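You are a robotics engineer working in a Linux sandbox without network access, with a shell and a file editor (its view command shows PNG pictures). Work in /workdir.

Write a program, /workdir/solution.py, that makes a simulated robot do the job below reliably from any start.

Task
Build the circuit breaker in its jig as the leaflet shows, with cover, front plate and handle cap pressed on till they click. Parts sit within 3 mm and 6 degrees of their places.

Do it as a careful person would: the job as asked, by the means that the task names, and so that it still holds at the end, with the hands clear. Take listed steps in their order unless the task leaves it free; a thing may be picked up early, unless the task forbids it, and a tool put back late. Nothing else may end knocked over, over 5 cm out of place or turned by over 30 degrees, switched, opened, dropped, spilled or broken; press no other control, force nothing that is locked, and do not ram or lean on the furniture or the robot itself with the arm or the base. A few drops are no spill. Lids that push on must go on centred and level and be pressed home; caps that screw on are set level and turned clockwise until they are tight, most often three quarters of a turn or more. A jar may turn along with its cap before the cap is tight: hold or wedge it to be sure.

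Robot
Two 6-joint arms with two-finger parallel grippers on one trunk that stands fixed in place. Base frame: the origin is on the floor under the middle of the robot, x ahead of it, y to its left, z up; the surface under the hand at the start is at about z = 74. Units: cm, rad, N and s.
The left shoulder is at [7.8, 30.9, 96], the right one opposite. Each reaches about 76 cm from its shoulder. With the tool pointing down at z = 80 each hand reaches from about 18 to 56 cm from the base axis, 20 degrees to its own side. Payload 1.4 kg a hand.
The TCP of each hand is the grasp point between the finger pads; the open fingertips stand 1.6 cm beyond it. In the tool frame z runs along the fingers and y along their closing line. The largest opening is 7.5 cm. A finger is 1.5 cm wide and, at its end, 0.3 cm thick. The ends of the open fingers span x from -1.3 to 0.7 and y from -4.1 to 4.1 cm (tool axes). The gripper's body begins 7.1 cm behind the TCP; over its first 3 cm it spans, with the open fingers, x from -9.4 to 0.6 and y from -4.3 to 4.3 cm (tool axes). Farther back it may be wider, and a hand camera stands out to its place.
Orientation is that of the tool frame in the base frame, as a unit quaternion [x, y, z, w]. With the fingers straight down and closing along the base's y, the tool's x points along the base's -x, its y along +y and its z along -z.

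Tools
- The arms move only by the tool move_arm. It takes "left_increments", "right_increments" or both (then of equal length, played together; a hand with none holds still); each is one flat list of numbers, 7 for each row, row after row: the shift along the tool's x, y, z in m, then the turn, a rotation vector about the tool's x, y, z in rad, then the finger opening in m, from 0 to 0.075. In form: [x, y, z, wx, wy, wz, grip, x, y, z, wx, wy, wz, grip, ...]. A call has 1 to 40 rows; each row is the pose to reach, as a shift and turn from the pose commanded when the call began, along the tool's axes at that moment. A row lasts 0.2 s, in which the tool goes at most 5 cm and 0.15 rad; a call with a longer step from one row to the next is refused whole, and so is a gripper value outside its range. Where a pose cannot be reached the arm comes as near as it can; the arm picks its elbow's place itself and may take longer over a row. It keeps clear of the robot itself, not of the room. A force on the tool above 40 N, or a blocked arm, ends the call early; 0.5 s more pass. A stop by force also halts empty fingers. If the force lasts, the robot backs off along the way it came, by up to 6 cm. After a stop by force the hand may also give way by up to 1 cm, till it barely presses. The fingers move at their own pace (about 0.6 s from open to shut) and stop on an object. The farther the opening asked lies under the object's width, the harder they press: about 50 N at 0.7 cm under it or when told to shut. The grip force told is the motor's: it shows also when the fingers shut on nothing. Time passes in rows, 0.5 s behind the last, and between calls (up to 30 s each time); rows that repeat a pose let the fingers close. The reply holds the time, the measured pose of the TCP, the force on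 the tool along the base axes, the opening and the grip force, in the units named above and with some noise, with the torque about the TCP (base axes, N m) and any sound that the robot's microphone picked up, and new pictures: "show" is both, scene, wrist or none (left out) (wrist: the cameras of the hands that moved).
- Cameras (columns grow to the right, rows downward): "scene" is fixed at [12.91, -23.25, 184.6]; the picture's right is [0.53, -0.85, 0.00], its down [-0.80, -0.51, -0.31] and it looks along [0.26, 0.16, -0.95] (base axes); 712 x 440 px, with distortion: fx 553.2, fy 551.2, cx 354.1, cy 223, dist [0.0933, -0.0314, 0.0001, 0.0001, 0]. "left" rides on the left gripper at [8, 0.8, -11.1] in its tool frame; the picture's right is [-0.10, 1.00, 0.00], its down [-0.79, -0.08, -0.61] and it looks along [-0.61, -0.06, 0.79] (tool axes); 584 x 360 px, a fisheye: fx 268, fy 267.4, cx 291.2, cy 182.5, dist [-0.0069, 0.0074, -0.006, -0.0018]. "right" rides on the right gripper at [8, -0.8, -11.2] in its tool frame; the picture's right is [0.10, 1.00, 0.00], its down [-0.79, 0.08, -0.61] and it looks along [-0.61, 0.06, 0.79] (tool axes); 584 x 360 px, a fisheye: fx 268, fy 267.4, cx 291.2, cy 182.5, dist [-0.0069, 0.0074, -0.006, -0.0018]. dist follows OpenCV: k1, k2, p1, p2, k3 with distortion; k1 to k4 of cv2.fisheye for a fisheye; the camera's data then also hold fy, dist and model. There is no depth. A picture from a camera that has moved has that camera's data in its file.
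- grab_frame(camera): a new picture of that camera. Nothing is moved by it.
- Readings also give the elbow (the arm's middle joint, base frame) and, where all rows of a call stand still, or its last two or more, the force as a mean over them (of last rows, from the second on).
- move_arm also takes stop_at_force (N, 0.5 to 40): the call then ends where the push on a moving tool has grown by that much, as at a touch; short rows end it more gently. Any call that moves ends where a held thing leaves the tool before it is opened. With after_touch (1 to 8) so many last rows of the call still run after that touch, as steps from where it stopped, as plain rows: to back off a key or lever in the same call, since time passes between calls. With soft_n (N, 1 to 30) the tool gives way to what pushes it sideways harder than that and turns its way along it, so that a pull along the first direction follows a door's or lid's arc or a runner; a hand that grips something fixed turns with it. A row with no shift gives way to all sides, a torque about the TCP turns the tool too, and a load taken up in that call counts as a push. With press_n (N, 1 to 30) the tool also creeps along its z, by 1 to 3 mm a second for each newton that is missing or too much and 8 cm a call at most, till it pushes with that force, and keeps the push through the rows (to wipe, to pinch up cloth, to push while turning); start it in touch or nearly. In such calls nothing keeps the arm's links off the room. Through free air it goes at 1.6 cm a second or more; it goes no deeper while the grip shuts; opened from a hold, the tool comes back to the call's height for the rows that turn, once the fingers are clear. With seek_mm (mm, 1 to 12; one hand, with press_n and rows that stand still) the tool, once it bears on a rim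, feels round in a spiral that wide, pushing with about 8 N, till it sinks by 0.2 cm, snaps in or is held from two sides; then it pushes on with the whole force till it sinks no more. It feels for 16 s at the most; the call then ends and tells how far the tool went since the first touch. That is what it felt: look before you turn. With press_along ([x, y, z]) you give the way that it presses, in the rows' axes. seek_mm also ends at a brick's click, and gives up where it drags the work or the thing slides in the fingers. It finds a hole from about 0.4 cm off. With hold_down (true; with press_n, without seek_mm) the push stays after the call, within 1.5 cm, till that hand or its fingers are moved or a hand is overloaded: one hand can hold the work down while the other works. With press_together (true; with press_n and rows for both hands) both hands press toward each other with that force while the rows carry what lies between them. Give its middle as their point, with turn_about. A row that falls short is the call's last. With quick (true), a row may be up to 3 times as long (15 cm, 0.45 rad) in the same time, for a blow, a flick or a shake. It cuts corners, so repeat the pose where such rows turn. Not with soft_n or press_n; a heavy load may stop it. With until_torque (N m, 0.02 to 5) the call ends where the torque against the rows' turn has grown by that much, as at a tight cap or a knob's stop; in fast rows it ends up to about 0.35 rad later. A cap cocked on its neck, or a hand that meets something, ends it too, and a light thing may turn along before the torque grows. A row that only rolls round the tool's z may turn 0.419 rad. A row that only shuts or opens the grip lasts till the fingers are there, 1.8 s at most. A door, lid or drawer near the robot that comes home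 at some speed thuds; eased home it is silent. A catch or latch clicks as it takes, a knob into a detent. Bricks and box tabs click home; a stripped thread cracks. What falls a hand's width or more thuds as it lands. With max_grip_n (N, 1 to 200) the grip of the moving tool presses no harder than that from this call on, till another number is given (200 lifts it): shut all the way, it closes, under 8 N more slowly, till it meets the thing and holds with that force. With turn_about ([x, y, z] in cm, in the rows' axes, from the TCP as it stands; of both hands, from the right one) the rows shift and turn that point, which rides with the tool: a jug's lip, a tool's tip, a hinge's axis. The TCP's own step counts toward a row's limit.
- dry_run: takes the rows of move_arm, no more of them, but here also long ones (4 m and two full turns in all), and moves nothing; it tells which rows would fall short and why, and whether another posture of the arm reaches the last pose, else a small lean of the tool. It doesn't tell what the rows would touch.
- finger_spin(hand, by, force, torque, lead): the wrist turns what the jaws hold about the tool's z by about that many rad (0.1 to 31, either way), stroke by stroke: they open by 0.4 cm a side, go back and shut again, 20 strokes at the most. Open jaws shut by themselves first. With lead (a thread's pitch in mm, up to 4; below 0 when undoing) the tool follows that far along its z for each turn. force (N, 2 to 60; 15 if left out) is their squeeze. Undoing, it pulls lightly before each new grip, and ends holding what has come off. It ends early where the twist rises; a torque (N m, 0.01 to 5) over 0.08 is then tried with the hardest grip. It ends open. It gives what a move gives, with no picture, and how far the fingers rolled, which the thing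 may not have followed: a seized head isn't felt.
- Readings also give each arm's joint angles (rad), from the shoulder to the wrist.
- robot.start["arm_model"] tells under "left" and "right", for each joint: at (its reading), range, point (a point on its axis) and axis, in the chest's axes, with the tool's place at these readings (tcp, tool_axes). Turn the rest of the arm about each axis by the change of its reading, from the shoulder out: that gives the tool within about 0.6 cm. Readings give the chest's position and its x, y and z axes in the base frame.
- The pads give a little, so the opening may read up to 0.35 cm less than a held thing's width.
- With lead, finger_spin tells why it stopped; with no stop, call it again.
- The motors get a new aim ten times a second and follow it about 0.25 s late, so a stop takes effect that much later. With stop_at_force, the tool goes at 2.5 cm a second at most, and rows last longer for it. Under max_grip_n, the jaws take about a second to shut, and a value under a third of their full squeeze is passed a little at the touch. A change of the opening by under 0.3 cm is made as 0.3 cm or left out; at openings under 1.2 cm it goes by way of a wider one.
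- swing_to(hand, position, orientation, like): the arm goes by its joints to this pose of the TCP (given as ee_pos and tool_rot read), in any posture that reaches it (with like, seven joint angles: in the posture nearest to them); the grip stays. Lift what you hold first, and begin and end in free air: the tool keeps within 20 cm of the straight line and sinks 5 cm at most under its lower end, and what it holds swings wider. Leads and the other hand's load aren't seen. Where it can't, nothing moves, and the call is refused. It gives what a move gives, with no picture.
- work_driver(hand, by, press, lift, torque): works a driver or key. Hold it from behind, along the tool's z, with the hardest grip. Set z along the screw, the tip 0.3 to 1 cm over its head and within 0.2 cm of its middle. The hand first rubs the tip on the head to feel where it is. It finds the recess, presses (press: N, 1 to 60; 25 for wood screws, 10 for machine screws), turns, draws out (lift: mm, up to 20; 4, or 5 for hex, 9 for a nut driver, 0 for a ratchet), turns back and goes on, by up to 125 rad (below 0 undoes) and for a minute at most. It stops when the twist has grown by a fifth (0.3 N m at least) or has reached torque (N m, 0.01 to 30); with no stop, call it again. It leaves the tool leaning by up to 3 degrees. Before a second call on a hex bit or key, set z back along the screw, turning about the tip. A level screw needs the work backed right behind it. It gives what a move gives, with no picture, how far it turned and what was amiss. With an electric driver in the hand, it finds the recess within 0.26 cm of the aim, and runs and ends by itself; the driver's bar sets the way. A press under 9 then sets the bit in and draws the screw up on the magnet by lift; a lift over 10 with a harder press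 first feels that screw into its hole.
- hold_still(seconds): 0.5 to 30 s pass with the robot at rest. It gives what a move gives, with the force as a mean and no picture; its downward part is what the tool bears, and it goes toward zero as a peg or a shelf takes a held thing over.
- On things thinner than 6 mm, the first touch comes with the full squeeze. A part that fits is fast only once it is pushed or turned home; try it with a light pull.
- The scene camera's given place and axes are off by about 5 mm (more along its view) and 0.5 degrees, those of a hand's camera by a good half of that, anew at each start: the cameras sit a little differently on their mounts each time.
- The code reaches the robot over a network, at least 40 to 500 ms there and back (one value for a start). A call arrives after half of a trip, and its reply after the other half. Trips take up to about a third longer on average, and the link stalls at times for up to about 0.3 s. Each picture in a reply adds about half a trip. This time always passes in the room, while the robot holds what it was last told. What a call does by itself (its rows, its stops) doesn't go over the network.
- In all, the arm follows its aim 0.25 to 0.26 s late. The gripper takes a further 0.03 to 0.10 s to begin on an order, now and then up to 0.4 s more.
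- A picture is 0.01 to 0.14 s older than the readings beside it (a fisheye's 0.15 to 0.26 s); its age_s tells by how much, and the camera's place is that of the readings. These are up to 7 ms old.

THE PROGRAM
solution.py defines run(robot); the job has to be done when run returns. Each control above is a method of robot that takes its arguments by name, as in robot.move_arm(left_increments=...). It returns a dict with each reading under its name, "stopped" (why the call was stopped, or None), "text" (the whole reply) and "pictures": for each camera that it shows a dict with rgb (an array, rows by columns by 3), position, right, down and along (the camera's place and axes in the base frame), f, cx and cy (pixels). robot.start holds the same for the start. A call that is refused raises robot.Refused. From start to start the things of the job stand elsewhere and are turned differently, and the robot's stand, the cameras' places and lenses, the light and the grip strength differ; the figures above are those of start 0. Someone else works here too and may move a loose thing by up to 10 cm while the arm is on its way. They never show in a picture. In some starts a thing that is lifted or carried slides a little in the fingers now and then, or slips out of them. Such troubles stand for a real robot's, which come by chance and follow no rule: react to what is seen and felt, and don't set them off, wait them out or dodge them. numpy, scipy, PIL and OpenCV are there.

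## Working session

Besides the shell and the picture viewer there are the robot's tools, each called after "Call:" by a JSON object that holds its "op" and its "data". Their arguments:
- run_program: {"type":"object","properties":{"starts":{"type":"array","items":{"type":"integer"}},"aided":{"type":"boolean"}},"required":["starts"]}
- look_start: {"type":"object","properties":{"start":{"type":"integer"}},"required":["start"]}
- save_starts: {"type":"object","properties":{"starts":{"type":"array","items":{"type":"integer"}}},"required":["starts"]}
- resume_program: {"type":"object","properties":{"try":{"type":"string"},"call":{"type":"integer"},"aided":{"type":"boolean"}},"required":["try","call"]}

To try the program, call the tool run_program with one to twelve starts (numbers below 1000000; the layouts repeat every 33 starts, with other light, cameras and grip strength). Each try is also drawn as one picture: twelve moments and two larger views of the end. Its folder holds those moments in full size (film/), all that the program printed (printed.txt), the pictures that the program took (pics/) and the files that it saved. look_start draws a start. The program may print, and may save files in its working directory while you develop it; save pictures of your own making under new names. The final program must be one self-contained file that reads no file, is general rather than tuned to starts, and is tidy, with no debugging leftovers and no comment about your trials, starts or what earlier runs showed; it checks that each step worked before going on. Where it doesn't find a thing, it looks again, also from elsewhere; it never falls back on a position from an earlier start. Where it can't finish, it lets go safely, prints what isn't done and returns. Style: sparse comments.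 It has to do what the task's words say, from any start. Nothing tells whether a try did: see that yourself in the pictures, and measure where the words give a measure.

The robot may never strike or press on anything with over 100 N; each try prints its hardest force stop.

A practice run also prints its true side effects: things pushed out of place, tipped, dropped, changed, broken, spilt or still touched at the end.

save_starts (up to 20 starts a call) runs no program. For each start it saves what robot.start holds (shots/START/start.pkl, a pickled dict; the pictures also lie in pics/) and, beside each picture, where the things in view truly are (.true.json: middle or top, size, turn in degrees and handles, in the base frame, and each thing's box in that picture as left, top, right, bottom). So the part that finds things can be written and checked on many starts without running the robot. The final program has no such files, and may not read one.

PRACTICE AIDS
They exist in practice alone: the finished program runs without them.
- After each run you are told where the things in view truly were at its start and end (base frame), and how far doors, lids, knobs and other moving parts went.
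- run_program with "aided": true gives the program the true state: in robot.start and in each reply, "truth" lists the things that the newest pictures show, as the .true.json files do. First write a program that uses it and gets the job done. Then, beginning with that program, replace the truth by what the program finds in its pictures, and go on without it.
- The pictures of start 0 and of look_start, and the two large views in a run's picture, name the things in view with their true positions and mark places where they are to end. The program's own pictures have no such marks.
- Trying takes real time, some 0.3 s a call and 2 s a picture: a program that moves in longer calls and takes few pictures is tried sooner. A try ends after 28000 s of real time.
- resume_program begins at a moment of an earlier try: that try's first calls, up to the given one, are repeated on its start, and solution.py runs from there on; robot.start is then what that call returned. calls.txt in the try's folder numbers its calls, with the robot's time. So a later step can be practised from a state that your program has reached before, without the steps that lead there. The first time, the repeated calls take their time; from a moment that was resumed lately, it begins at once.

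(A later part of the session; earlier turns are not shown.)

```bash
cd /workdir && cat src/h_world.py src/i_find.py
```

```text
# ---------------------------------------------------------------- what stands where

ERRORS = np.r_[[0.05] * 6, [0.02] * 4, [1] * 3, [0.01] * 3, [0.04] * 3, [0.003] * 3]
STANDING = (0.3, 0.3, 0.12, 0.006, 0.006, 0.08)


@functools.lru_cache(40)
def hand(opening, paint='finger'):
    return Shape(finger_solids(opening, paint) + PALM)


class Thing:
    """A thing on the table, or one whose place is given in a host (the jig or the rack).

    sure: of its way round. home: whether it sits in its host as it should; None while that is not known.
    """

    home = True

    def __init__(self, kind, local, host=None, sure=False):
        self.kind, self.local, self.seat, self.host, self.sure = kind, local, local, host, sure or kind.twins is None

    @property
    def place(self):
        return self.host.place @ self.local if self.host else self.local

    @property
    def middle(self):
        return apply(self.place, self.kind.shape.centre)


class Sighting:
    """A thing's place as one picture gives it, with the weight that this has for the calibration."""

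    def __init__(self, view, thing, fit):
        self.arm, self.q, self.thing, self.back = view.arm, view.q, thing, inv(fit.place) @ view.place
        self.back[:3, 3] += (self.back[:3, 3] - fit.focus) * swell(thing.kind, apply(fit.place, fit.focus) - view.place[:3, 3])
        blur = np.linalg.inv(fit.info + np.diag([1, 1, 1, 25, 25, 25]))
        self.pull = blur @ fit.pull
        tool = adjoint(inv(fit.place) @ view.tool) * np.r_[[0.05] * 3, [0.002] * 3]
        size = thing.kind.shape.radius
        depth = np.r_[self.back[:3, 3] * max(0.03 / size, 0.011 * (thing.kind in SWELL)), 0, 0, 0]
        own = np.diag(np.r_[[0.02] * 3, [0.03 / size] * 3] ** 2)
        self.white = np.linalg.cholesky(np.linalg.inv(blur + tool @ tool.T + np.outer(depth, depth) + own)).T


def nudged(places, step):
    moved = shifted(places, (step[0], step[1], 0))
    moved[..., :3, :3] = rot(EZ * step[2]) @ places[..., :3, :3]
    return moved


class World:
    """The things on the table and the errors of the arms, both worked out from the hands' pictures."""

    def __init__(self, robot):
        self.arms = [Arm(robot, 'left'), Arm(robot, 'right')]
        self.things, self.sightings, self.doubts, self.inland = [], [], [], None

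    def all(self, kind):
        return [t for t in self.things if t.kind is kind]

    @property
    def jig(self):
        return self.all(JIG)[0]

    def other(self, arm):
        return self.arms[arm is self.arms[0]]

    def nearest_arms(self, point):
        return sorted(self.arms, key=lambda arm: norm(point - arm.chain.base))

    def loose(self):
        return [t for t in self.things if t.kind in ORDER and not t.host]

    def occupant(self, kind, seat):
        middle = apply(self.jig.place @ seat, kind.shape.centre)
        return next((t for t in self.all(kind) if t.host is self.jig and t.home and norm(t.middle - middle) < 1), None)

    def scene(self, view, skip=()):
        shapes = [(t.kind.shape, t.place) for t in self.things if t not in skip]
        shapes += [(t.kind.shape, view.tool @ t.place) for t in [view.held] if t and t not in skip]
        return shapes + view.beside + [(hand(round(view.opening, 1)), view.tool)]

    def case(self, view):
        """The scene with the jig first, and the cover as a piece of it once that is on."""
        covers = [t for t in self.all(COVER) if t.host and t.home]
        return [(CLOSED if covers else JIG.shape, self.jig.place)] + self.scene(view, [self.jig, *covers])

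    def relief(self, skip=()):
        return Relief([(STAND if t.kind is LEAFLET else t.kind.shape, t.place, 0.1 if t.kind is JIG or t.host else 0.3)
                       for t in self.things if t not in skip])

    def fit(self, view, thing, spread=STANDING, reaches=(4, 3, 2, 2), guess=None):
        shapes = [(thing.kind.shape, thing.place)] + self.scene(view, [thing])
        return Fit(view, shapes, 0, spread, reaches, guess=guess)

    def move(self, thing, place):
        """Gives a thing a new place; its sightings so far keep the old one."""
        old = Thing(thing.kind, thing.place)
        for sighting in self.sightings:
            if sighting.thing is thing:
                sighting.thing = old
        thing.local = inv(thing.host.place) @ place if thing.host else place

    def solve(self, rounds=2):
        things = list({id(s.thing): s.thing for s in self.sightings}.values())
        size = 44 + 3 * len(things)
        stiff = np.r_[1 / ERRORS ** 2, 1 / ERRORS ** 2, np.full(size - 44, 0.01)]
        for _ in range(rounds):
            a, b = np.diag(stiff), -stiff * np.r_[self.arms[0].errors, self.arms[1].errors, np.zeros(size - 44)]
            for first, arm in zip((0, 22), self.arms):
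                mine = [s for s in self.sightings if s.arm is arm]
                if not mine:
                    continue
                q, back, pull, white, places = map(np.array, zip(*[(s.q, s.back, s.pull, s.white, s.thing.place) for s in mine]))
                loads, columns = arm.chain.loads(q), 44 + 3 * np.array([things.index(s.thing) for s in mine])

                def misses(errors, at):
                    eyes = arm.true(q, errors, loads) @ twist(errors[16:]) @ arm.mount
                    return np.einsum('nij,nj->ni', white, untwist(back @ inv(eyes) @ at) - pull)

                miss, slope = misses(arm.errors, places), np.zeros((len(mine), 6, size))
                for i, step in enumerate(np.eye(22) * 1e-5):
                    slope[:, :, first + i] = (misses(arm.errors + step, places) - miss) * 1e5
                for i, step in enumerate(np.eye(3) * 1e-5):
                    slope[np.arange(len(mine)), :, columns + i] = (misses(arm.errors, nudged(places, step)) - miss) * 1e5
                weight = (1 + (miss ** 2).sum(1) / 12) ** -0.5
                slope, miss = (slope * weight[:, None, None]).reshape(-1, size), (miss * weight[:, None]).ravel()
                a, b = a + slope.T @ slope, b - slope.T @ miss
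            step = np.linalg.solve(a, b)
            for first, arm in zip((0, 22), self.arms):
                arm.errors = arm.errors + step[first:first + 22]
            for thing, move in zip(things, step[44:].reshape(-1, 3)):
                thing.local = nudged(thing.local, move)

    # ------------------------------------------------------------ moving about

    def travel(self, arm, goal, grip=None, speed=4.0):
        self.park(self.other(arm))
        self.drive(arm, goal, grip, speed)

    def drive(self, arm, goal, grip=None, speed=4.0):
        for _ in range(3):
            path = route(arm, goal, self.relief())
            arm.follow(path, speed, grip)
            if min(norm((arm.tool - t)[:3, 3]) for t in (goal, arm.true(path[-1]))) < 2.5:
                return
        raise OutOfReach('the %s hand does not get where it should' % arm.side, goal[:3, 3])

    def park(self, arm):
        outward = 60 * np.sign(arm.chain.base[1])
        if abs(np.degrees(arm.q[0]) - outward) > 10:
            self.drive(arm, shifted(turn(EZ, outward) @ shifted(DOWN, (30, 0, 0)), (*arm.chain.base[:2], 98)))

    def viewpoint(self, arm, target, far, roll=0, lean=0, bearing=0):
        """A pose from which the hand's camera has a clear sight of the target."""
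        relief, (x, y, _) = self.relief(), target - arm.chain.base
        for back, more in itertools.product((0, 5, 10), (0, 10, -10, 20, -20, 30, 40)):
            t = turn(EZ, np.degrees(np.arctan2(y, x)) + bearing) @ turn(EY, -lean - more) @ DOWN @ turn(EZ, roll)
            t = shifted(t, target - apply(t, arm.mount[:3, 3] + (far + back) * np.array([-0.31, 0, 0.95])))
            if arm.room(t) > 0.1 and relief.air(arm, t) > 2.5:
                return t

    def look(self, arm, target, far, roll=0, lean=0, bearing=0):
        goal = self.viewpoint(arm, np.array(target, float), far, roll, lean, bearing)
        if goal is None:
            return []
        self.park(self.other(arm))
        with contextlib.suppress(OutOfReach):
            self.drive(arm, goal)
        if not arm.held and arm.grip < 4 and self.relief().gap(arm.tool, OPEN) > 1:
            arm.set_grip(OPEN)
        return [arm.picture()]


# ---------------------------------------------------------------- finding things

SURVEY = {'right': [(30, -48), (54, -46), (58, -20), (31, -18)], 'left': [(31, 10), (58, 10), (54, 36), (30, 36)]}


def grounded(view, shape, t, rest=np.eye(4)):
    """The place on the table, on the same line of sight."""
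    eye, middle = view.place[:3, 3], apply(t, shape.centre)
    level = turn(EZ, heading(t @ inv(rest))) @ rest
    height = TABLE + apply(rest, shape.centre)[2]
    return shifted(level, eye + (middle - eye) * (height - eye[2]) / (middle[2] - eye[2]) - apply(level, shape.centre))


def find_mount(arm, views):
    """Corrects the camera's place on the hand from the outline of the fingers."""
    shifts = []
    for view in views:
        view.place = arm.told_mount
        fit = Fit(view, [(hand(round(view.opening, 1), 'black'), np.eye(4))], 0, np.r_[[0.3] * 3, [0.006] * 3],
                  (10, 8, 6, 4, 3, 2), pose(view.place[:3, 3]))
        shifts.append(untwist(fit.place))
    arm.mount = inv(twist(np.median(shifts, 0))) @ arm.told_mount


def sight_jig(world, view, near, reach):
    view.arm.locate(view)
    hidden = world.scene(view, world.things)
    near = grounded(view, JIG.shape, search(view, JIG.shape, [near], reach, hidden)[0][1])
    near = search(view, JIG.shape, [shifted(near, EZ * z) @ turn(EZ, a) for a in (-8, 0, 8) for z in (-2, 0, 2)], 2, hidden)[0][1]
    fit = Fit(view, [(JIG.shape, near)] + hidden, 0, (2, 2, 2, 0.08, 0.08, 0.08), (8, 6, 4, 3, 2, 2))
    if fit.score > 0.6 and fit.seen > 300:
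        if not world.all(JIG):
            world.things.append(Thing(JIG, grounded(view, JIG.shape, fit.place)))
        world.sightings.append(Sighting(view, world.jig, fit))
        world.solve(6)
        return True


def find_jig(world, views):
    found = []
    for view in views:
        view.arm.locate(view)
        for x, y in itertools.product((38, 54), (-28, -12, 4)):
            score, t = search(view, JIG.shape, [pose((x, y, TABLE))], 10, world.scene(view))[0]
            found.append((score, view, grounded(view, JIG.shape, t)))
    return any(sight_jig(world, view, t, 3) for _, view, t in sorted(found, key=lambda f: -f[0])[:4])


def survey(world):
    """Pictures of the whole table, and of the jig from several sides to learn the errors of the arms."""
    views = []
    for arm in world.arms[::-1]:
        mine = [v for x, y in SURVEY[arm.side] for v in world.look(arm, (x, y, TABLE), 31)]
        find_mount(arm, mine)
        if not world.all(JIG) and not find_jig(world, mine):
            mine += [v for y in (-30, -10, 10) for v in world.look(arm, (46, y, TABLE), 36, 30)]
            if not find_jig(world, mine):
                raise Trouble('the jig is not to be seen')
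        jig = world.jig
        for far, roll, lean in ((28, 0, 0), (24, 80, 0), (22, 0, 20), (24, -80, 0)):
            for view in world.look(arm, jig.middle, far, roll, lean):
                sight_jig(world, view, jig.place, 7)
                mine.append(view)
        views += mine
    return views


CELL = 0.25
GROUND = np.stack(np.meshgrid(np.arange(16, 90, CELL), np.arange(-76, 60, CELL), [TABLE], indexing='ij'), -1)[:, :, 0]


def clutter(world, views, height):
    """For each spot of the table, the share of the views in which something unknown shows there in place of the mat."""
    mat, other, points = np.zeros(GROUND.shape[:2]), np.zeros(GROUND.shape[:2]), GROUND + (0, 0, height)
    for view in views:
        view.arm.locate(view)
        eye, (h, w) = view.place[:3, 3], view.rgb.shape[:2]
        coarse = np.stack(np.meshgrid(np.arange(0, w, 3), np.arange(0, h, 3)), -1)
        known = (cast(world.scene(view), eye, view.rays(coarse))[3] >= 0).reshape(coarse.shape[:2])
        known = cv2.dilate(known.astype(np.uint8), np.ones((3, 3), np.uint8))
        uv, far = view.pixels(points).reshape(*mat.shape, 2), np.linalg.norm(points - eye, axis=2)
        weight = (view.inside(uv) & (far < 52) & (view.sample(uv / 3, known) == 0)) * (30 / far) ** 4
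        r, g, b = np.moveaxis(view.sample(uv) + 6, -1, 0)
        green = (g > 1.28 * r) & (g > 1.08 * b) & (g < 1.6 * b) & (g > 45)
        mat, other = mat + weight * green, other + weight * ~green
    return (other / (mat + other + 0.02)).astype(np.float32), (mat / (mat + other + 0.02)).astype(np.float32)


def find_leaflet(world, views):
    other, mat = clutter(world, views, 0.3)
    u, v = np.meshgrid(np.arange(-52, 53) * CELL, np.arange(-100, 101) * CELL, indexing='ij')
    found = []
    for angle in np.radians(np.arange(-24, 25, 1.0)):
        x, y = u * np.cos(angle) + v * np.sin(angle), np.abs(v * np.cos(angle) - u * np.sin(angle))
        mask = (np.abs(x) < 2) * (y < 21) * np.sign(x) + (x > 0) * (x < 2) * (np.abs(y - 21.3) < 2) * np.sign(21.3 - y) * 3
        match = cv2.matchTemplate(other - mat, mask.astype(np.float32), cv2.TM_CCORR) / np.abs(mask).sum()
        i, j = np.unravel_index(match.argmax(), match.shape)
        found.append((match[i, j], pose(GROUND[i + 52, j + 100], rot(EZ * angle))))
    score, place = max(found, key=lambda f: f[0])
    if score > 0.45:
        world.things.append(Thing(LEAFLET, place))


def inland(mat):
    """How far each spot lies within the outline of the mat."""
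    table = np.zeros(mat.shape, np.uint8)
    plain = cv2.erode((mat > 0.7).astype(np.uint8), np.ones((5, 5), np.uint8))
    pieces = cv2.findContours(plain, cv2.RETR_EXTERNAL, cv2.CHAIN_APPROX_SIMPLE)[0]
    if pieces:
        least = max(map(cv2.contourArea, pieces)) / 10
        cv2.fillConvexPoly(table, cv2.convexHull(np.vstack([p for p in pieces if cv2.contourArea(p) >= least])), 1)
    return cv2.distanceTransform(table, cv2.DIST_L2, 3) * CELL


def blobs(world, views, margin=0.7):
    """Spots on the mat where something stands that is not known yet."""
    other, mat = clutter(world, views, 0.5)
    within = inland(mat)
    other = np.maximum(other * (within > 1), 0.8 * clutter(world, views, 4)[0] * (within > 4))
    other *= np.min([np.linalg.norm((GROUND - arm.chain.base)[..., :2], axis=2) for arm in world.arms], 0) < 78
    for leaflet in world.all(LEAFLET):
        x, y, _ = np.moveaxis(apply(inv(leaflet.place), GROUND), -1, 0)
        other *= (x < -margin) | (np.abs(y) > 22.3 + margin)
    smooth, wide, spots = cv2.GaussianBlur(other, (0, 0), 3), cv2.GaussianBlur(other, (0, 0), 8), []
    smooth += wide
    while len(spots) < 60 and smooth.max() > 0.45:
        i, j = np.unravel_index(smooth.argmax(), smooth.shape)
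        spots.append(GROUND[i, j])
        cv2.circle(smooth, (int(j), int(i)), int(12 + 30 * max(wide[i, j] - 0.6, 0)), 0, -1)
    return spots


def clearest(world, views, point, radius, skip=()):
    probes = point + np.array([(0, 0, 0), (1, 0, 0), (-1, 0, 0), (0, 1, 0), (0, -1, 0)]) * radius * 0.7
    ranks = []
    for view in views:
        eye = view.place[:3, 3]
        far = np.linalg.norm(probes - eye, axis=1)
        clear = view.inside(view.pixels(probes)) & (far < 56)
        if clear.any():
            clear &= cast(world.scene(view, skip), eye, (probes - eye) / far[:, None])[0] > far - 0.5
        ranks.append(clear.mean() ** 2 * 20 / far[0] * (clear.mean() > 0.5))
    return [views[i] for i in np.argsort(ranks)[::-1] if ranks[i] > 0]


def shows(view, paint, point, radius):
    steps = np.linspace(-radius, radius, 41) * view.focal[0] / norm(point - view.place[:3, 3])
    seen = hues(view.sample(view.pixels(point) + np.stack(np.meshgrid(steps, steps), -1)))
    return (np.minimum(misfit(seen, paint, 0), misfit(seen, paint, 1)) < 0.8).mean() * 4 * radius ** 2 > 0.5


def judge(world, thing, views, reach=0.7, skip=()):
    """How well the views agree with a thing, by colours and by edges, and each view's fit."""
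    shape, scores, fits = thing.kind.shape, [], []
    for view in views:
        hidden = world.scene(view, [thing, *skip])
        likeness, guess = search(view, shape, [thing.place], reach, hidden)[0]
        fit = Fit(view, [(shape, thing.place)] + hidden, 0, (0.6, 0.6, 0.15, 0.008, 0.008, 0.15), (4, 3, 2, 2), guess=guess)
        scores.append(likeness + fit.score)
        fits.append(fit)
    return np.mean(scores), fits


def recognise(world, views, kind, spot, reach, rests, skip=()):
    """The best reading of what stands at a spot as a thing of this kind: (score, thing, sightings)."""
    shape, best, tried = kind.shape, (0, None, []), []
    views = clearest(world, views, spot + EZ * 1.5, shape.radius, skip)[:3]
    if not any(shows(view, kind.marker, spot + EZ * 1.5, shape.radius + reach / 2) for view in views):
        return best
    for view, rest in itertools.product(views[:2], rests):
        poses = [turn(EZ, a) @ rest for a in range(0, 360, 15)]
        poses = [shifted(t, spot - apply(t, shape.centre) * (1, 1, 0)) for t in poses]
        found = search(view, shape, poses, reach, world.scene(view, skip))
        for likeness, t in found[:6]:
            t = grounded(view, shape, t, rest)
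            if likeness > max(found[0][0] - 0.2, best[0] - 1.25, 0.1) and not any(alike(kind, t, u, 1.2, 0.4) for u in tried):
                tried.append(t)
                thing = Thing(kind, t)
                thing.local = grounded(view, shape, judge(world, thing, [view], 0.3, skip)[1][0].place, rest)
                score, fits = judge(world, thing, views, 1.0, skip)
                if score > best[0]:
                    best = score, thing, [Sighting(v, thing, f) for v, f in zip(views, fits) if f.score > 0.5]
        if not tried and rest is rests[-1]:
            break
    return best


def alike(kind, a, b, length, angle):
    steps = untwist(inv(a) @ b @ np.array(kind.turns))
    return ((np.linalg.norm(steps[:, :3], axis=1) < length) & (np.linalg.norm(steps[:, 3:], axis=1) < angle)).any()


def observe(world, view, things, farthest=36):
    """Adds what the view tells about these things to the calibration."""
    view.arm.locate(view)
    for thing in things:
        if norm(thing.middle - view.place[:3, 3]) < farthest and view.inside(view.pixels(thing.middle))[0]:
            fit = world.fit(view, thing)
            if fit.score > 0.6 and fit.seen > 12:
                world.sightings.append(Sighting(view, thing, fit))


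def footprint(thing):
    return cv2.convexHull(apply(thing.place, thing.kind.shape.points)[:, :2].astype(np.float32))


def overlap(a, b):
    return cv2.intersectConvexConvex(footprint(a), footprint(b))[0] > 0.25 * min(cv2.contourArea(footprint(t)) for t in (a, b))


def missing(world):
    held = [arm.held.kind for arm in world.arms if arm.held]
    return [k for k in [RACK] + ORDER if len(world.all(k)) + held.count(k) < k.count]


def detect(world, views, fallen=False):
    """Finds the things that are still missing in these views."""
    for least in (1.2, 1.0, 0.85):
        kinds = [k for k in missing(world) if k is not BARRIER or fallen]
        if not kinds:
            return
        found = []
        for spot, kind in itertools.product(blobs(world, views), kinds):
            rests = kind.rests if fallen or kind is CAP else kind.rests[:1]
            found.append(recognise(world, views, FULL_RACK if kind is RACK else kind, spot, 1.5 + kind.shape.radius * 0.4, rests))
        for score, thing, sightings in sorted(found, key=lambda f: -f[0]):
            if thing and thing.kind is FULL_RACK:
                thing.kind = RACK
            if score > least and thing.kind in missing(world) and not any(
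                    overlap(thing, t) for t in world.things if t.kind is not LEAFLET):
                world.things.append(thing)
                world.sightings += sightings
                if thing.kind is RACK:
                    slots = turn(EZ, 180 * (abs(heading(thing.place)) > 90))
                    world.things += [Thing(BARRIER, slots @ seat, thing) for seat in RACK.seats]
        world.solve(3)


def take_stock(world):
    views = survey(world)
    find_leaflet(world, views)
    detect(world, views)
    for _ in range(2):
        world.sightings = [s for s in world.sightings if s.thing.kind is JIG]
        for view in views:
            observe(world, view, [t for t in world.things if t.kind not in (JIG, LEAFLET) and not t.host])
        world.solve(3)
    for arm in world.arms[::-1]:
        for view in world.look(arm, world.jig.middle, 32, 0, 40):
            sight_jig(world, view, world.jig.place, 2)
    world.inland = inland(clutter(world, views, 0)[1])
    return views
```

```bash
cd /workdir && cat src/k_close.py
```

```text
# ---------------------------------------------------------------- close looks

def line_of_sight(view, fit):
    sight = apply(fit.place, fit.focus) - view.place[:3, 3]
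    return sight / norm(sight)


def levelled(view, fit, thing, doubt=0.04):
    """How far to move a fit along its line of sight towards the thing's height: a part's size tells its distance poorly."""
    focus, sight = apply(fit.place, fit.focus), line_of_sight(view, fit)
    back = norm(focus - view.place[:3, 3]) * swell(thing.kind, sight)
    rise = apply(thing.place, fit.focus)[2] - focus[2] - back * sight[2]
    return sight * (back + rise * sight[2] / (sight[2] ** 2 + doubt + (tilt(view.tool @ DOWN) / 45) ** 2))


def sight(world, view, thing, place, reach):
    """The thing near that place, as a close picture shows it: (score, fit)."""
    shape, hidden = thing.kind.shape, world.scene(view, [thing])
    middle = pose(apply(place, shape.centre))
    poses = [middle @ turn(EZ, a) @ inv(middle) @ place for a in (0, -10, 10, -20, 20)[:1 if thing.kind is RACK else 5]]
    likeness, guess = search(view, shape, poses, reach, hidden)[0]
    fit = Fit(view, [(shape, place)] + hidden, 0, (2, 2, 0.25, 0.004, 0.004, 0.3), (6, 4, 3, 2, 2, 2), guess=guess)
    say('   sight %.2f+%.2f' % (likeness, fit.score), (fit.place - place)[:3, 3], '%.1f' % heading(fit.place @ inv(place)))
    return likeness + fit.score, fit


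def confirm(world, view, thing):
    """Corrects the place of a part, and the calibration for this posture, from a close picture. A barrier goes by its slot."""
    thing = thing.host or thing
    fallen = tilt(thing.place) > 45 and thing.kind is not CAP
    if thing.kind is not JIG:
        score, fit = sight(world, view, thing, thing.place, 0.5 if thing.kind is RACK else 1.5)
        if score < (0.7 if fallen or thing.kind in (BARRIER, TOGGLE, RACK) else 1.0):
            raise Trouble('the %s is not where it was' % thing.kind.name, thing.middle)
        place = shifted(fit.place, levelled(view, fit, thing))
        world.move(thing, shifted(place, EZ * (thing.place - place)[2, 3]))
        if fit.score < 0.6 or fallen:
            return
        world.sightings.append(Sighting(view, thing, fit))
    fit = Fit(view, world.case(view), 0, (0.6, 0.6, 0.4, 0.008, 0.008, 0.02), (8, 6, 4, 3, 2, 2))
    if fit.score > 0.65 and fit.seen > 150:
        world.sightings.append(Sighting(view, world.jig, fit))
    before, place = view.tool, thing.place
    world.solve()
    view.arm.locate(view)
    say('   solved', (view.tool - before)[:3, 3], (thing.place - place)[:3, 3])


def intruder(world, view, point, radius, own=None):
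    """Whether something that is not known stands near a point."""
    spots = [spot for spot in blobs(world, [view], 3.5) if norm((spot - point)[:2]) < radius]
    return any(not own or cv2.pointPolygonTest(footprint(own), tuple(spot[:2]), True) < -1 for spot in spots)


def lettering(view, kind, place):
    """How well the top of a part matches its label, read upright."""
    text, width = kind.label
    ink = cv2.putText(np.zeros((120, 300), np.uint8), text, (20, 90), cv2.FONT_HERSHEY_SIMPLEX, 3, 255, 13)
    x, y, w, h = cv2.boundingRect(ink)
    ink = cv2.resize(ink[y:y + h, x:x + w], (int(width / 0.04), 15), interpolation=cv2.INTER_AREA)
    ink = cv2.GaussianBlur(np.pad(ink, 3).astype(np.float32), (0, 0), 1.2)
    x, y = np.meshgrid(np.arange(0.6, -0.61, -0.04), np.arange(1, -1.01, -0.04), indexing='ij')
    top = np.stack([x, y, 0 * x + kind.shape.hi[2]], -1)
    seen = view.sample(view.pixels(apply(place, top)).reshape(*x.shape, 2))[..., 0]
    return np.abs(cv2.matchTemplate(seen, ink, cv2.TM_CCOEFF_NORMED)).max()


def cap_signs(world, view, thing):
    """How much a picture speaks for each way round of the cap: its top has a white line, its foot the socket."""
    x, y = np.meshgrid(np.linspace(-0.5, 0.5, 21), np.linspace(-0.75, 0.75, 11), indexing='ij')
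    eye, signs = view.place[:3, 3], np.zeros(4)
    for k, place in enumerate(thing.place @ CAP.twins):
        points = apply(place, np.c_[x.ravel(), y.ravel(), np.full(x.size, CAP.shape.hi[2])])
        far = np.linalg.norm(points - eye, axis=1)
        rays = (points - eye) / far[:, None]
        facing = -rays.mean(0) @ place[:3, 2]
        if facing > 0.3 and (cast(world.scene(view, [thing]), eye, rays)[0] < far).mean() < 0.1:
            red, green, _ = np.moveaxis(view.sample(view.pixels(points).reshape(*x.shape, 2)), -1, 0)
            pale, middle = green[:, 1:-1].mean(1) / (red[:, 1:-1].mean(1) + 1), red[7:14].mean(0)
            ridge = pale - np.maximum(np.minimum.accumulate(pale), np.minimum.accumulate(pale[::-1])[::-1])
            hollow = 1 - middle[4:7].mean() / (min(middle[:2].mean(), middle[-2:].mean()) + 1)
            if ridge.max() > 0.15:
                signs[k] += 2.5
            elif hollow > 0.11:
                signs[k - 2] += min(7 * hollow, 2.5)
            elif facing > 0.45:
                signs[[k, k - 2]] -= 0.5
    return signs


def examine(world, thing):
    """Settles which way round a part stands that looks much the same when turned."""
    kind, evidence = thing.kind, np.zeros(len(thing.kind.twins))
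    for arm, bearing in itertools.product(world.nearest_arms(thing.middle), (0, 90, -90, 45, -45, 130, -130)):
        views = world.look(arm, thing.middle, 16, 0, 25 if kind is CAP else 10, bearing)
        for view in clearest(world, views, thing.middle, kind.shape.radius, [thing]):
            if kind is TOGGLE:
                scores = np.array([sight(world, view, thing, way, 1.5)[0] for way in thing.place @ kind.twins])
                if scores.max() < 0.65:
                    raise Trouble('the %s is not where it was' % kind.name, thing.middle)
                evidence += 8 * scores
                continue
            confirm(world, view, thing)
            if kind is CAP:
                evidence += cap_signs(world, view, thing)
            else:
                evidence += [10 * lettering(view, kind, way) for way in thing.place @ kind.twins]
        say('   examine', kind.name, evidence)
        if np.diff(np.sort(evidence))[-1] > 1:
            break
    world.move(thing, thing.place @ kind.twins[evidence.argmax()])
    thing.sure = True


def look_again(world, spot):
    """Forgets the loose parts round a spot that are no longer there, and finds them anew."""
    spot, views = np.r_[spot[:2], TABLE], []
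    for arm, (far, lean, bearing) in itertools.product(world.nearest_arms(spot), ((30, 0, 0), (26, 10, 60), (26, 10, -60))):
        if len(views) < 3:
            views += world.look(arm, spot, far, 0, lean, bearing)
    for thing in [t for t in world.things if t.kind in ORDER and t.host is not world.jig]:
        seeing = clearest(world, views, thing.middle, thing.kind.shape.radius, [thing])[:3]
        if seeing and norm(thing.middle - spot) < 18:
            score, fits = judge(world, thing, seeing, 1.0)
            say('   still there?', thing.kind.name, thing.middle, '%.2f' % score, np.array([fit.score for fit in fits]))
            if max(fit.score for fit in fits) < 0.4 if thing.host else score < 1.0 or norm((thing.middle - spot)[:2]) < 1:
                world.things.remove(thing)
    for fallen in (False, True):
        detect(world, views, fallen)
    say('   looked again; missing', [k.name for k in missing(world)])


def look_everywhere(world):
    """Looks over the whole table for what is missing, from other places each time."""
    views = [view for arm in world.arms for spot in SURVEY[arm.side]
             for view in world.look(arm, np.r_[spot + DICE.uniform(-5, 5, 2), TABLE], 28, DICE.uniform(-40, 40))]
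    for fallen in (False, True):
        detect(world, views, fallen)
    say('   looked everywhere; missing', [k.name for k in missing(world)])


def texture(view):
    detail = np.log(view.rgb + 15)
    detail -= cv2.GaussianBlur(detail, (0, 0), 2.5)
    return detail / np.sqrt(cv2.GaussianBlur((detail ** 2).sum(2), (0, 0), 4) + 0.002)[..., None]


class Held(Thing):
    """A part in the fingers; its place is given in the tool's frame.

    vague, deep: how much less sure that is than after a plain grip, all round and along the camera's line of sight.
    """

    def __init__(self, world, arm, thing, guess):
        super().__init__(thing.kind, guess)
        self.width, self.troubles, ahead = arm.opening, 0, apply(guess, thing.kind.shape.centre) - arm.eye[:3, 3]
        self.vague, self.deep = 1, 2.5 if thing.kind is BARRIER else 1 + (tilt(arm.tool @ DOWN) / 40) ** 2
        self.bias, self.sight = ahead * swell(thing.kind, arm.tool[:3, :3] @ ahead), ahead / norm(ahead)
        if thing.kind is not BARRIER:
            view = arm.picture()
            fit = self.fit(world, view, (0.4, 0.05, 0.3, 0.003, 0.006, 0.006), view.tool)
            self.bias = levelled(view, fit, thing, 0.35) @ view.tool[:3, :3]
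            change = untwist(inv(guess) @ shifted(inv(view.tool) @ fit.place, self.bias))
            self.local = guess @ twist(change * np.clip(fit.score / 0.3 - 1, 0, 1))
            self.remember(view, fit)
            off = untwist(self.local @ inv(guess))
            say('   held %.2f' % fit.score, off[:3], np.degrees(off[3:]), 'bias %.2f' % self.bias[2])

    def shown(self, view):
        return self.kind.shape, view.tool @ shifted(self.local, -self.bias)

    def fit(self, world, view, spread, frame, guess=None):
        return Fit(view, [self.shown(view)] + world.scene(view, [self]), 0, spread, (8, 6, 4, 3, 2, 2), frame, guess)

    def remember(self, view, fit):
        window = np.stack(np.meshgrid(np.arange(120, 460), np.arange(60, 330)), -1)
        which = cast([self.shown(view), (hand(round(view.opening, 1)), view.tool)], view.place[:3, 3], view.rays(window))[3]
        part, fingers = (cv2.dilate(np.float32(which == k).reshape(window.shape[:2]), np.ones((n, n))) for k, n in ((0, 3), (1, 5)))
        self.mask = part * (1 - fingers)
        self.look = texture(view)[60:330, 120:460] * self.mask[..., None]
        self.score, self.sight = fit.score, line_of_sight(view, fit) @ view.tool[:3, :3]

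    def still(self, view):
        """Whether the part shows on the very pixels that it did."""
        now = texture(view)[35:355, 114:466]
        scale = (self.look ** 2).sum() * cv2.matchTemplate((now ** 2).sum(2), self.mask, cv2.TM_CCORR)
        match = cv2.matchTemplate(now, self.look, cv2.TM_CCORR) / np.sqrt(np.maximum(scale, 1e-6))
        say('   still %.2f of %.2f' % (match[24:27, 5:8].max(), match.max()))
        return match[24:27, 5:8].max() >= max(match.max(), 0.35)

    def slid(self, world, view):
        """Whether the part has slid in the fingers; if so, its place follows."""
        if self.kind is BARRIER or self.still(view):
            return False
        shape, across = self.kind.shape, np.cross(view.tool[:3, 1], EZ)
        upright = pose(view.tool[:3, 3], np.c_[across / norm(across), view.tool[:3, 1], np.cross(across / norm(across), view.tool[:3, 1])])
        fit = self.fit(world, view, (0.1, 0.03, 0.4, 0.003, 0.02, 0.006), upright)
        if fit.score < 0.75 * self.score:
            poses = [view.tool @ turn(EY, a) @ self.local for a in (0, -10, 10, -20, 20, -35, 35)]
            others = [self.fit(world, view, (1, 0.03, 1, 0.003, 0.5, 0.006), upright, guess)
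                      for _, guess in search(view, shape, poses, 1.5, world.scene(view, [self]))[:3]]
            fit = max([fit] + [other for other in others if other.score > fit.score + 0.15], key=lambda f: f.score)
        seen = shifted(inv(view.tool) @ fit.place, self.bias)
        moved = np.sqrt((np.cross(apply(seen, shape.marks) - apply(self.local, shape.marks), self.sight) ** 2).sum(1).mean())
        off = untwist(seen @ inv(self.local))
        say('   hand %.2f' % fit.score, off[:3], np.degrees(off[3:]), 'moved %.2f' % moved)
        if fit.score < 0.4 or moved < 0.1:
            return False
        self.local, self.vague = seen, 1.6
        self.remember(view, fit)
        return True


def side_viewpoint(world, arm, tool, goal):
    """From where the other hand sees a place in the jig from the side, well clear of this one."""
    other, point = world.other(arm), apply(world.jig.place @ goal, EZ * 5)
    (x, y, _), way = point - other.chain.base, -EY * np.sign(other.chain.base[1])
    across, taken = 90 * way[1] - np.degrees(np.arctan2(y, x)), cKDTree(apply(tool, HAND_POINTS))
    for far, lean, share in itertools.product((26, 31, 36, 41), (35, 25), (0.7, 0.4, 1, 0.2)):
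        t = world.viewpoint(other, point, far, 0, lean, across * share)
        if t is not None and extent(t[None], other.grip, way) + extent(tool[None], arm.grip, -way) < 0:
            if taken.query(apply(t, np.vstack([HAND_POINTS, finger_points(other.grip)])))[0].min() > 8:
                return t


def side_view(world, arm, goal):
    """The other hand's picture of a place in the jig, if it gets one."""
    other, viewpoint = world.other(arm), side_viewpoint(world, arm, arm.tool, goal)
    if viewpoint is None:
        world.park(other)
        return None
    if norm((other.tool - viewpoint)[:3, 3]) > 2:
        world.drive(other, viewpoint)
    view = other.picture()
    view.beside = [(hand(round(arm.opening, 1)), arm.tool)]
    return view


def find_square(view, place, hidden, reach, angles, cell=0.05):
    """A barrier shows as a plain square, whatever lies behind it. Gives (score, its shift and turn in its own plane)."""
    shape, eye, slack, found = BARRIER.shape, view.place[:3, 3], int(reach / cell), []
    middle = place @ pose(shape.centre)
    face = 0.14 * np.sign(apply(inv(middle), eye)[1])
    wide, high = np.rint(np.ptp(shape.points, axis=0)[::2] / cell).astype(int) + 1
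    x, z = np.meshgrid(*[(np.arange(n + 2 * slack) - (n - 1) / 2 - slack) * cell for n in (wide, high)])
    sides, ends, inner = np.zeros((3, high, wide), np.float32)
    sides[:, [0, -1]], ends[[0, -1]], inner[5:-5, 5:-5] = 1, 1, -0.06
    for angle in np.radians(angles):
        points = apply(middle @ twist(np.r_[0, face, 0, 0, angle, 0]), np.stack([x, 0 * x, z], -1))
        rays = (points - eye)[::4, ::4]
        far = np.linalg.norm(rays, axis=2)
        clear = cast(hidden, eye, (rays / far[..., None]).reshape(-1, 3))[0].reshape(far.shape) > far - 0.1
        clear = cv2.resize(cv2.erode(clear.astype(np.float32), np.ones((5, 5))), x.shape[::-1])
        if not (clear[np.hypot(x, z) < 2] > 0.5).any():
            continue
        seen = np.log(view.sample(view.pixels(points).reshape(*x.shape, 2)) + 15)
        dz, dx = (np.linalg.norm(d, axis=2) / cell for d in np.gradient(seen, axis=(0, 1)))
        unlike = np.linalg.norm(seen - np.median(seen[(np.hypot(x, z) < 2) & (clear > 0.5)], axis=0), axis=2)
        total = sum(cv2.matchTemplate(np.float32(np.tanh(m) * clear), t, cv2.TM_CCORR)
                    for m, t in ((dx / 0.8, sides), (dz / 0.8, ends), (np.maximum(unlike / 0.2 - 1, 0), inner)))
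        row, col = np.unravel_index(total.argmax(), total.shape)
        length = ((sides + ends) * clear[row:row + high, col:col + wide]).sum()
        shift = rot(EY * angle) @ (np.array([col - slack, 0, row - slack]) * cell)
        found.append((total.max(), total.max() / max(length, 100), np.r_[shift, 0, angle, 0]))
    return max(found, key=lambda f: f[0], default=(0, 0, np.zeros(6)))[1:]


def measure_held(world, arm, view, goal, seat, least):
    """Corrects the place of a part in the fingers by how the side view shows it over its seat. Gives whether it has."""
    held, middle = arm.held, pose(arm.held.kind.shape.centre)
    place, hidden = find_seat(world, view, held.kind, goal) @ inv(seat) @ arm.tool @ held.place, world.scene(view)
    if held.kind is BARRIER:
        score, change = find_square(view, place, hidden, 0.8, np.arange(-6, 6.1, 0.5))
        if score < 0.5 or np.abs(change[[0, 2, 4]] / (0.8, 0.8, 0.1)).max() > 0.9:
            change = find_square(view, place, hidden, 2.2, np.arange(-36, 37, 2), 0.1)[1]
            score, more = find_square(view, place @ middle @ twist(change) @ inv(middle), hidden, 0.3, np.arange(-2, 2.1, 0.5))
            change = untwist(twist(change) @ twist(more))
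    else:
        fit = Fit(view, [(held.kind.shape, place)] + hidden, 0, (0.4, 0.1, 0.2, 0.003, 0.02, 0.006), (8, 6, 4, 3, 2, 2))
        score, change = fit.score - 0.1, untwist(inv(place @ middle) @ fit.place @ middle) * (1, 0, 0.5, 0, 1, 0)
    say('   side %.2f' % score, change[:3], np.degrees(change[3:]))
    if score < 0.45 or norm(change * (1, 1, 0.5, 0, 2.8, 0)) < least:
        return False
    held.local, held.deep = held.local @ middle @ twist(change) @ inv(middle), 0.6
    held.bias = held.bias + held.local[:3, :3] @ change[:3]
    return True


def barrier_sits(world, view, thing):
    seat = find_seat(world, view, BARRIER, thing.local)
    score, off = find_square(view, seat, world.scene(view, [thing]), 1.2, np.arange(-12, 12.1))
    say('   side sits %.2f' % score, off[:3], np.degrees(off[3:]))
    return score > 0.3 and norm(off[:3]) < 0.35 and abs(off[4]) < 0.1


def find_seat(world, view, kind, goal):
    """Where the picture puts a place in the jig."""
    jig, reaches, shapes = world.jig, (6, 4, 3, 2, 2, 2), world.case(view)
    frame = pose((jig.place @ goal)[:3, 3])
    fit = Fit(view, shapes, 0, (0.3, 0.3, 0.2, 0.004, 0.004, 0.008), reaches, frame)
    for step in (0.5, 1, 1.5):
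        if fit.score < 0.66 - step / 8 and fit.seen > 80:
            fit = max([fit] + [Fit(view, shapes, 0, (0.6, 0.6, 0.3, 0.006, 0.006, 0.012), reaches, frame, shifted(jig.place, step * d))
                               for d in (EX, -EX, EY, -EY)], key=lambda f: f.score * (f.seen > 80))
    if fit.score > 0.65 and fit.seen > 80:
        world.sightings.append(Sighting(view, jig, fit))
    place = fit.place if fit.score > 0.4 and fit.seen > 40 else jig.place
    off = untwist(inv(goal) @ inv(jig.place) @ fit.place @ goal)
    say('   jig %.2f %d' % (fit.score, fit.seen), off[:3], np.degrees(off[3:]))
    for host in world.all(kind.host):
        shapes = [(host.kind.shape, place @ host.local)] + world.scene(view, [host])
        fit = Fit(view, shapes, 0, (0.06, 0.06, 0.002, 0.0002, 0.0002, 0.01), reaches[2:])
        off = untwist(inv(place @ host.kind.seats[0]) @ fit.place)
        say('   host %.2f %d' % (fit.score, fit.seen), off[:3], np.degrees(off[3:]))
        place = (fit.place if fit.score > 0.4 else place @ host.local) @ inv(host.kind.seats[0])
    return place @ goal


def whereabouts(world, views, thing):
    """Whether these pictures together show a part in its seat, and where in the jig, if at all. No more are taken than needed."""
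    shape, middle, place, weight, pull = thing.kind.shape, pose(thing.kind.shape.centre), None, 0, 0
    play = np.diag([0.1, 0.1, 0.06, *[0.035 if thing.kind is BARRIER else 0.012] * 2, 0.03]) ** 2
    for view in views:
        seat, hidden = find_seat(world, view, thing.kind, thing.seat), world.scene(view, [thing])
        fit = Fit(view, [(shape, seat)] + hidden, 0, (0.3, 0.3, 0.3, 0.05, 0.05, 0.05), (8, 6, 4, 3, 2, 2))
        if fit.score < 0.45 and fit.seen > 20:
            poses = [seat @ middle @ turn(axis, a) @ inv(middle) for axis in (EX, EY, EZ) for a in (-16, -6, 6, 16)]
            fit = max([fit] + [Fit(view, [(shape, seat)] + hidden, 0, (1, 1, 1, 0.2, 0.2, 0.2), (6, 4, 3, 2, 2, 2), guess=guess)
                               for _, guess in search(view, shape, poses, 2.5)[:3]], key=lambda f: f.score * (f.seen > 20))
        say('   sits %.2f %d' % (fit.score, fit.seen))
        if fit.score > 0.45:
            sighting, to_middle = Sighting(view, thing, fit), adjoint(inv(middle))
            sure = np.linalg.inv(to_middle @ np.linalg.inv(sighting.white.T @ sighting.white) @ to_middle.T + play / 2)
            weight, pull = weight + sure, pull + sure @ to_middle @ (untwist(inv(seat) @ view.place @ inv(sighting.back)) + sighting.pull)
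            off = np.linalg.solve(weight, pull)
            misfit = off @ np.linalg.solve(np.linalg.inv(weight) + play / 2, off)
            say('   off', off[:3], np.degrees(off[3:]), 'misfit %.1f' % misfit)
            if misfit < 12:
                return True, thing.seat @ twist(np.clip(off, -0.12, 0.12) * (1, 1, 0, 0, 0, 1))
            place = thing.seat @ middle @ twist(off) @ inv(middle)
    return place is not None and norm(off[:3]) < 0.2 and norm(off[3:]) < 0.07, place


def views_round(world, arms, thing):
    for arm, bearing in itertools.product(arms, (0, 70, -70)):
        views = world.look(arm, thing.middle, 20, 0, 20, bearing)
        yield from clearest(world, views, thing.middle + EZ * thing.kind.shape.centre[2], 1, [thing])


def sits(world, arm, thing):
    """The whereabouts of a part that this hand has let go, as seen from over it or else from farther off."""
    side = thing.kind is BARRIER and side_view(world, arm, thing.local)
    if side and barrier_sits(world, side, thing):
        return True, thing.local
    return whereabouts(world, itertools.chain([] if side else [arm.picture()], views_round(world, [arm], thing)), thing)


def recheck(world, thing):
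    """Finds out whether a part is home or lies near its seat; if it is not to be seen there, it is forgotten."""
    home, place = whereabouts(world, views_round(world, world.nearest_arms(thing.middle), thing), thing)
    if place is None:
        world.things.remove(thing)
        raise Trouble('the %s is not in its place' % thing.kind.name, thing.middle)
    thing.home, thing.local = home and not thing.kind.clicks, place


def check_neighbours(world, arm):
    """Casts doubt on the parts that were fitted before and no longer show where they should."""
    view = arm.latest
    jig = find_seat(world, view, JIG, np.eye(4))
    for thing in [t for t in world.things[:-1] if t.host is world.jig]:
        fit = Fit(view, [(thing.kind.shape, jig @ thing.local)] + world.scene(view, [thing]), 0,
                  (0.1, 0.1, 0.03, 0.003, 0.003, 0.02), (4, 3, 2, 2))
        if fit.seen > 60 and fit.score < 0.3:
            say('   GONE?', thing.kind.name, thing.local[:3, 3], '%.2f %d' % (fit.score, fit.seen))
            thing.home = None
```

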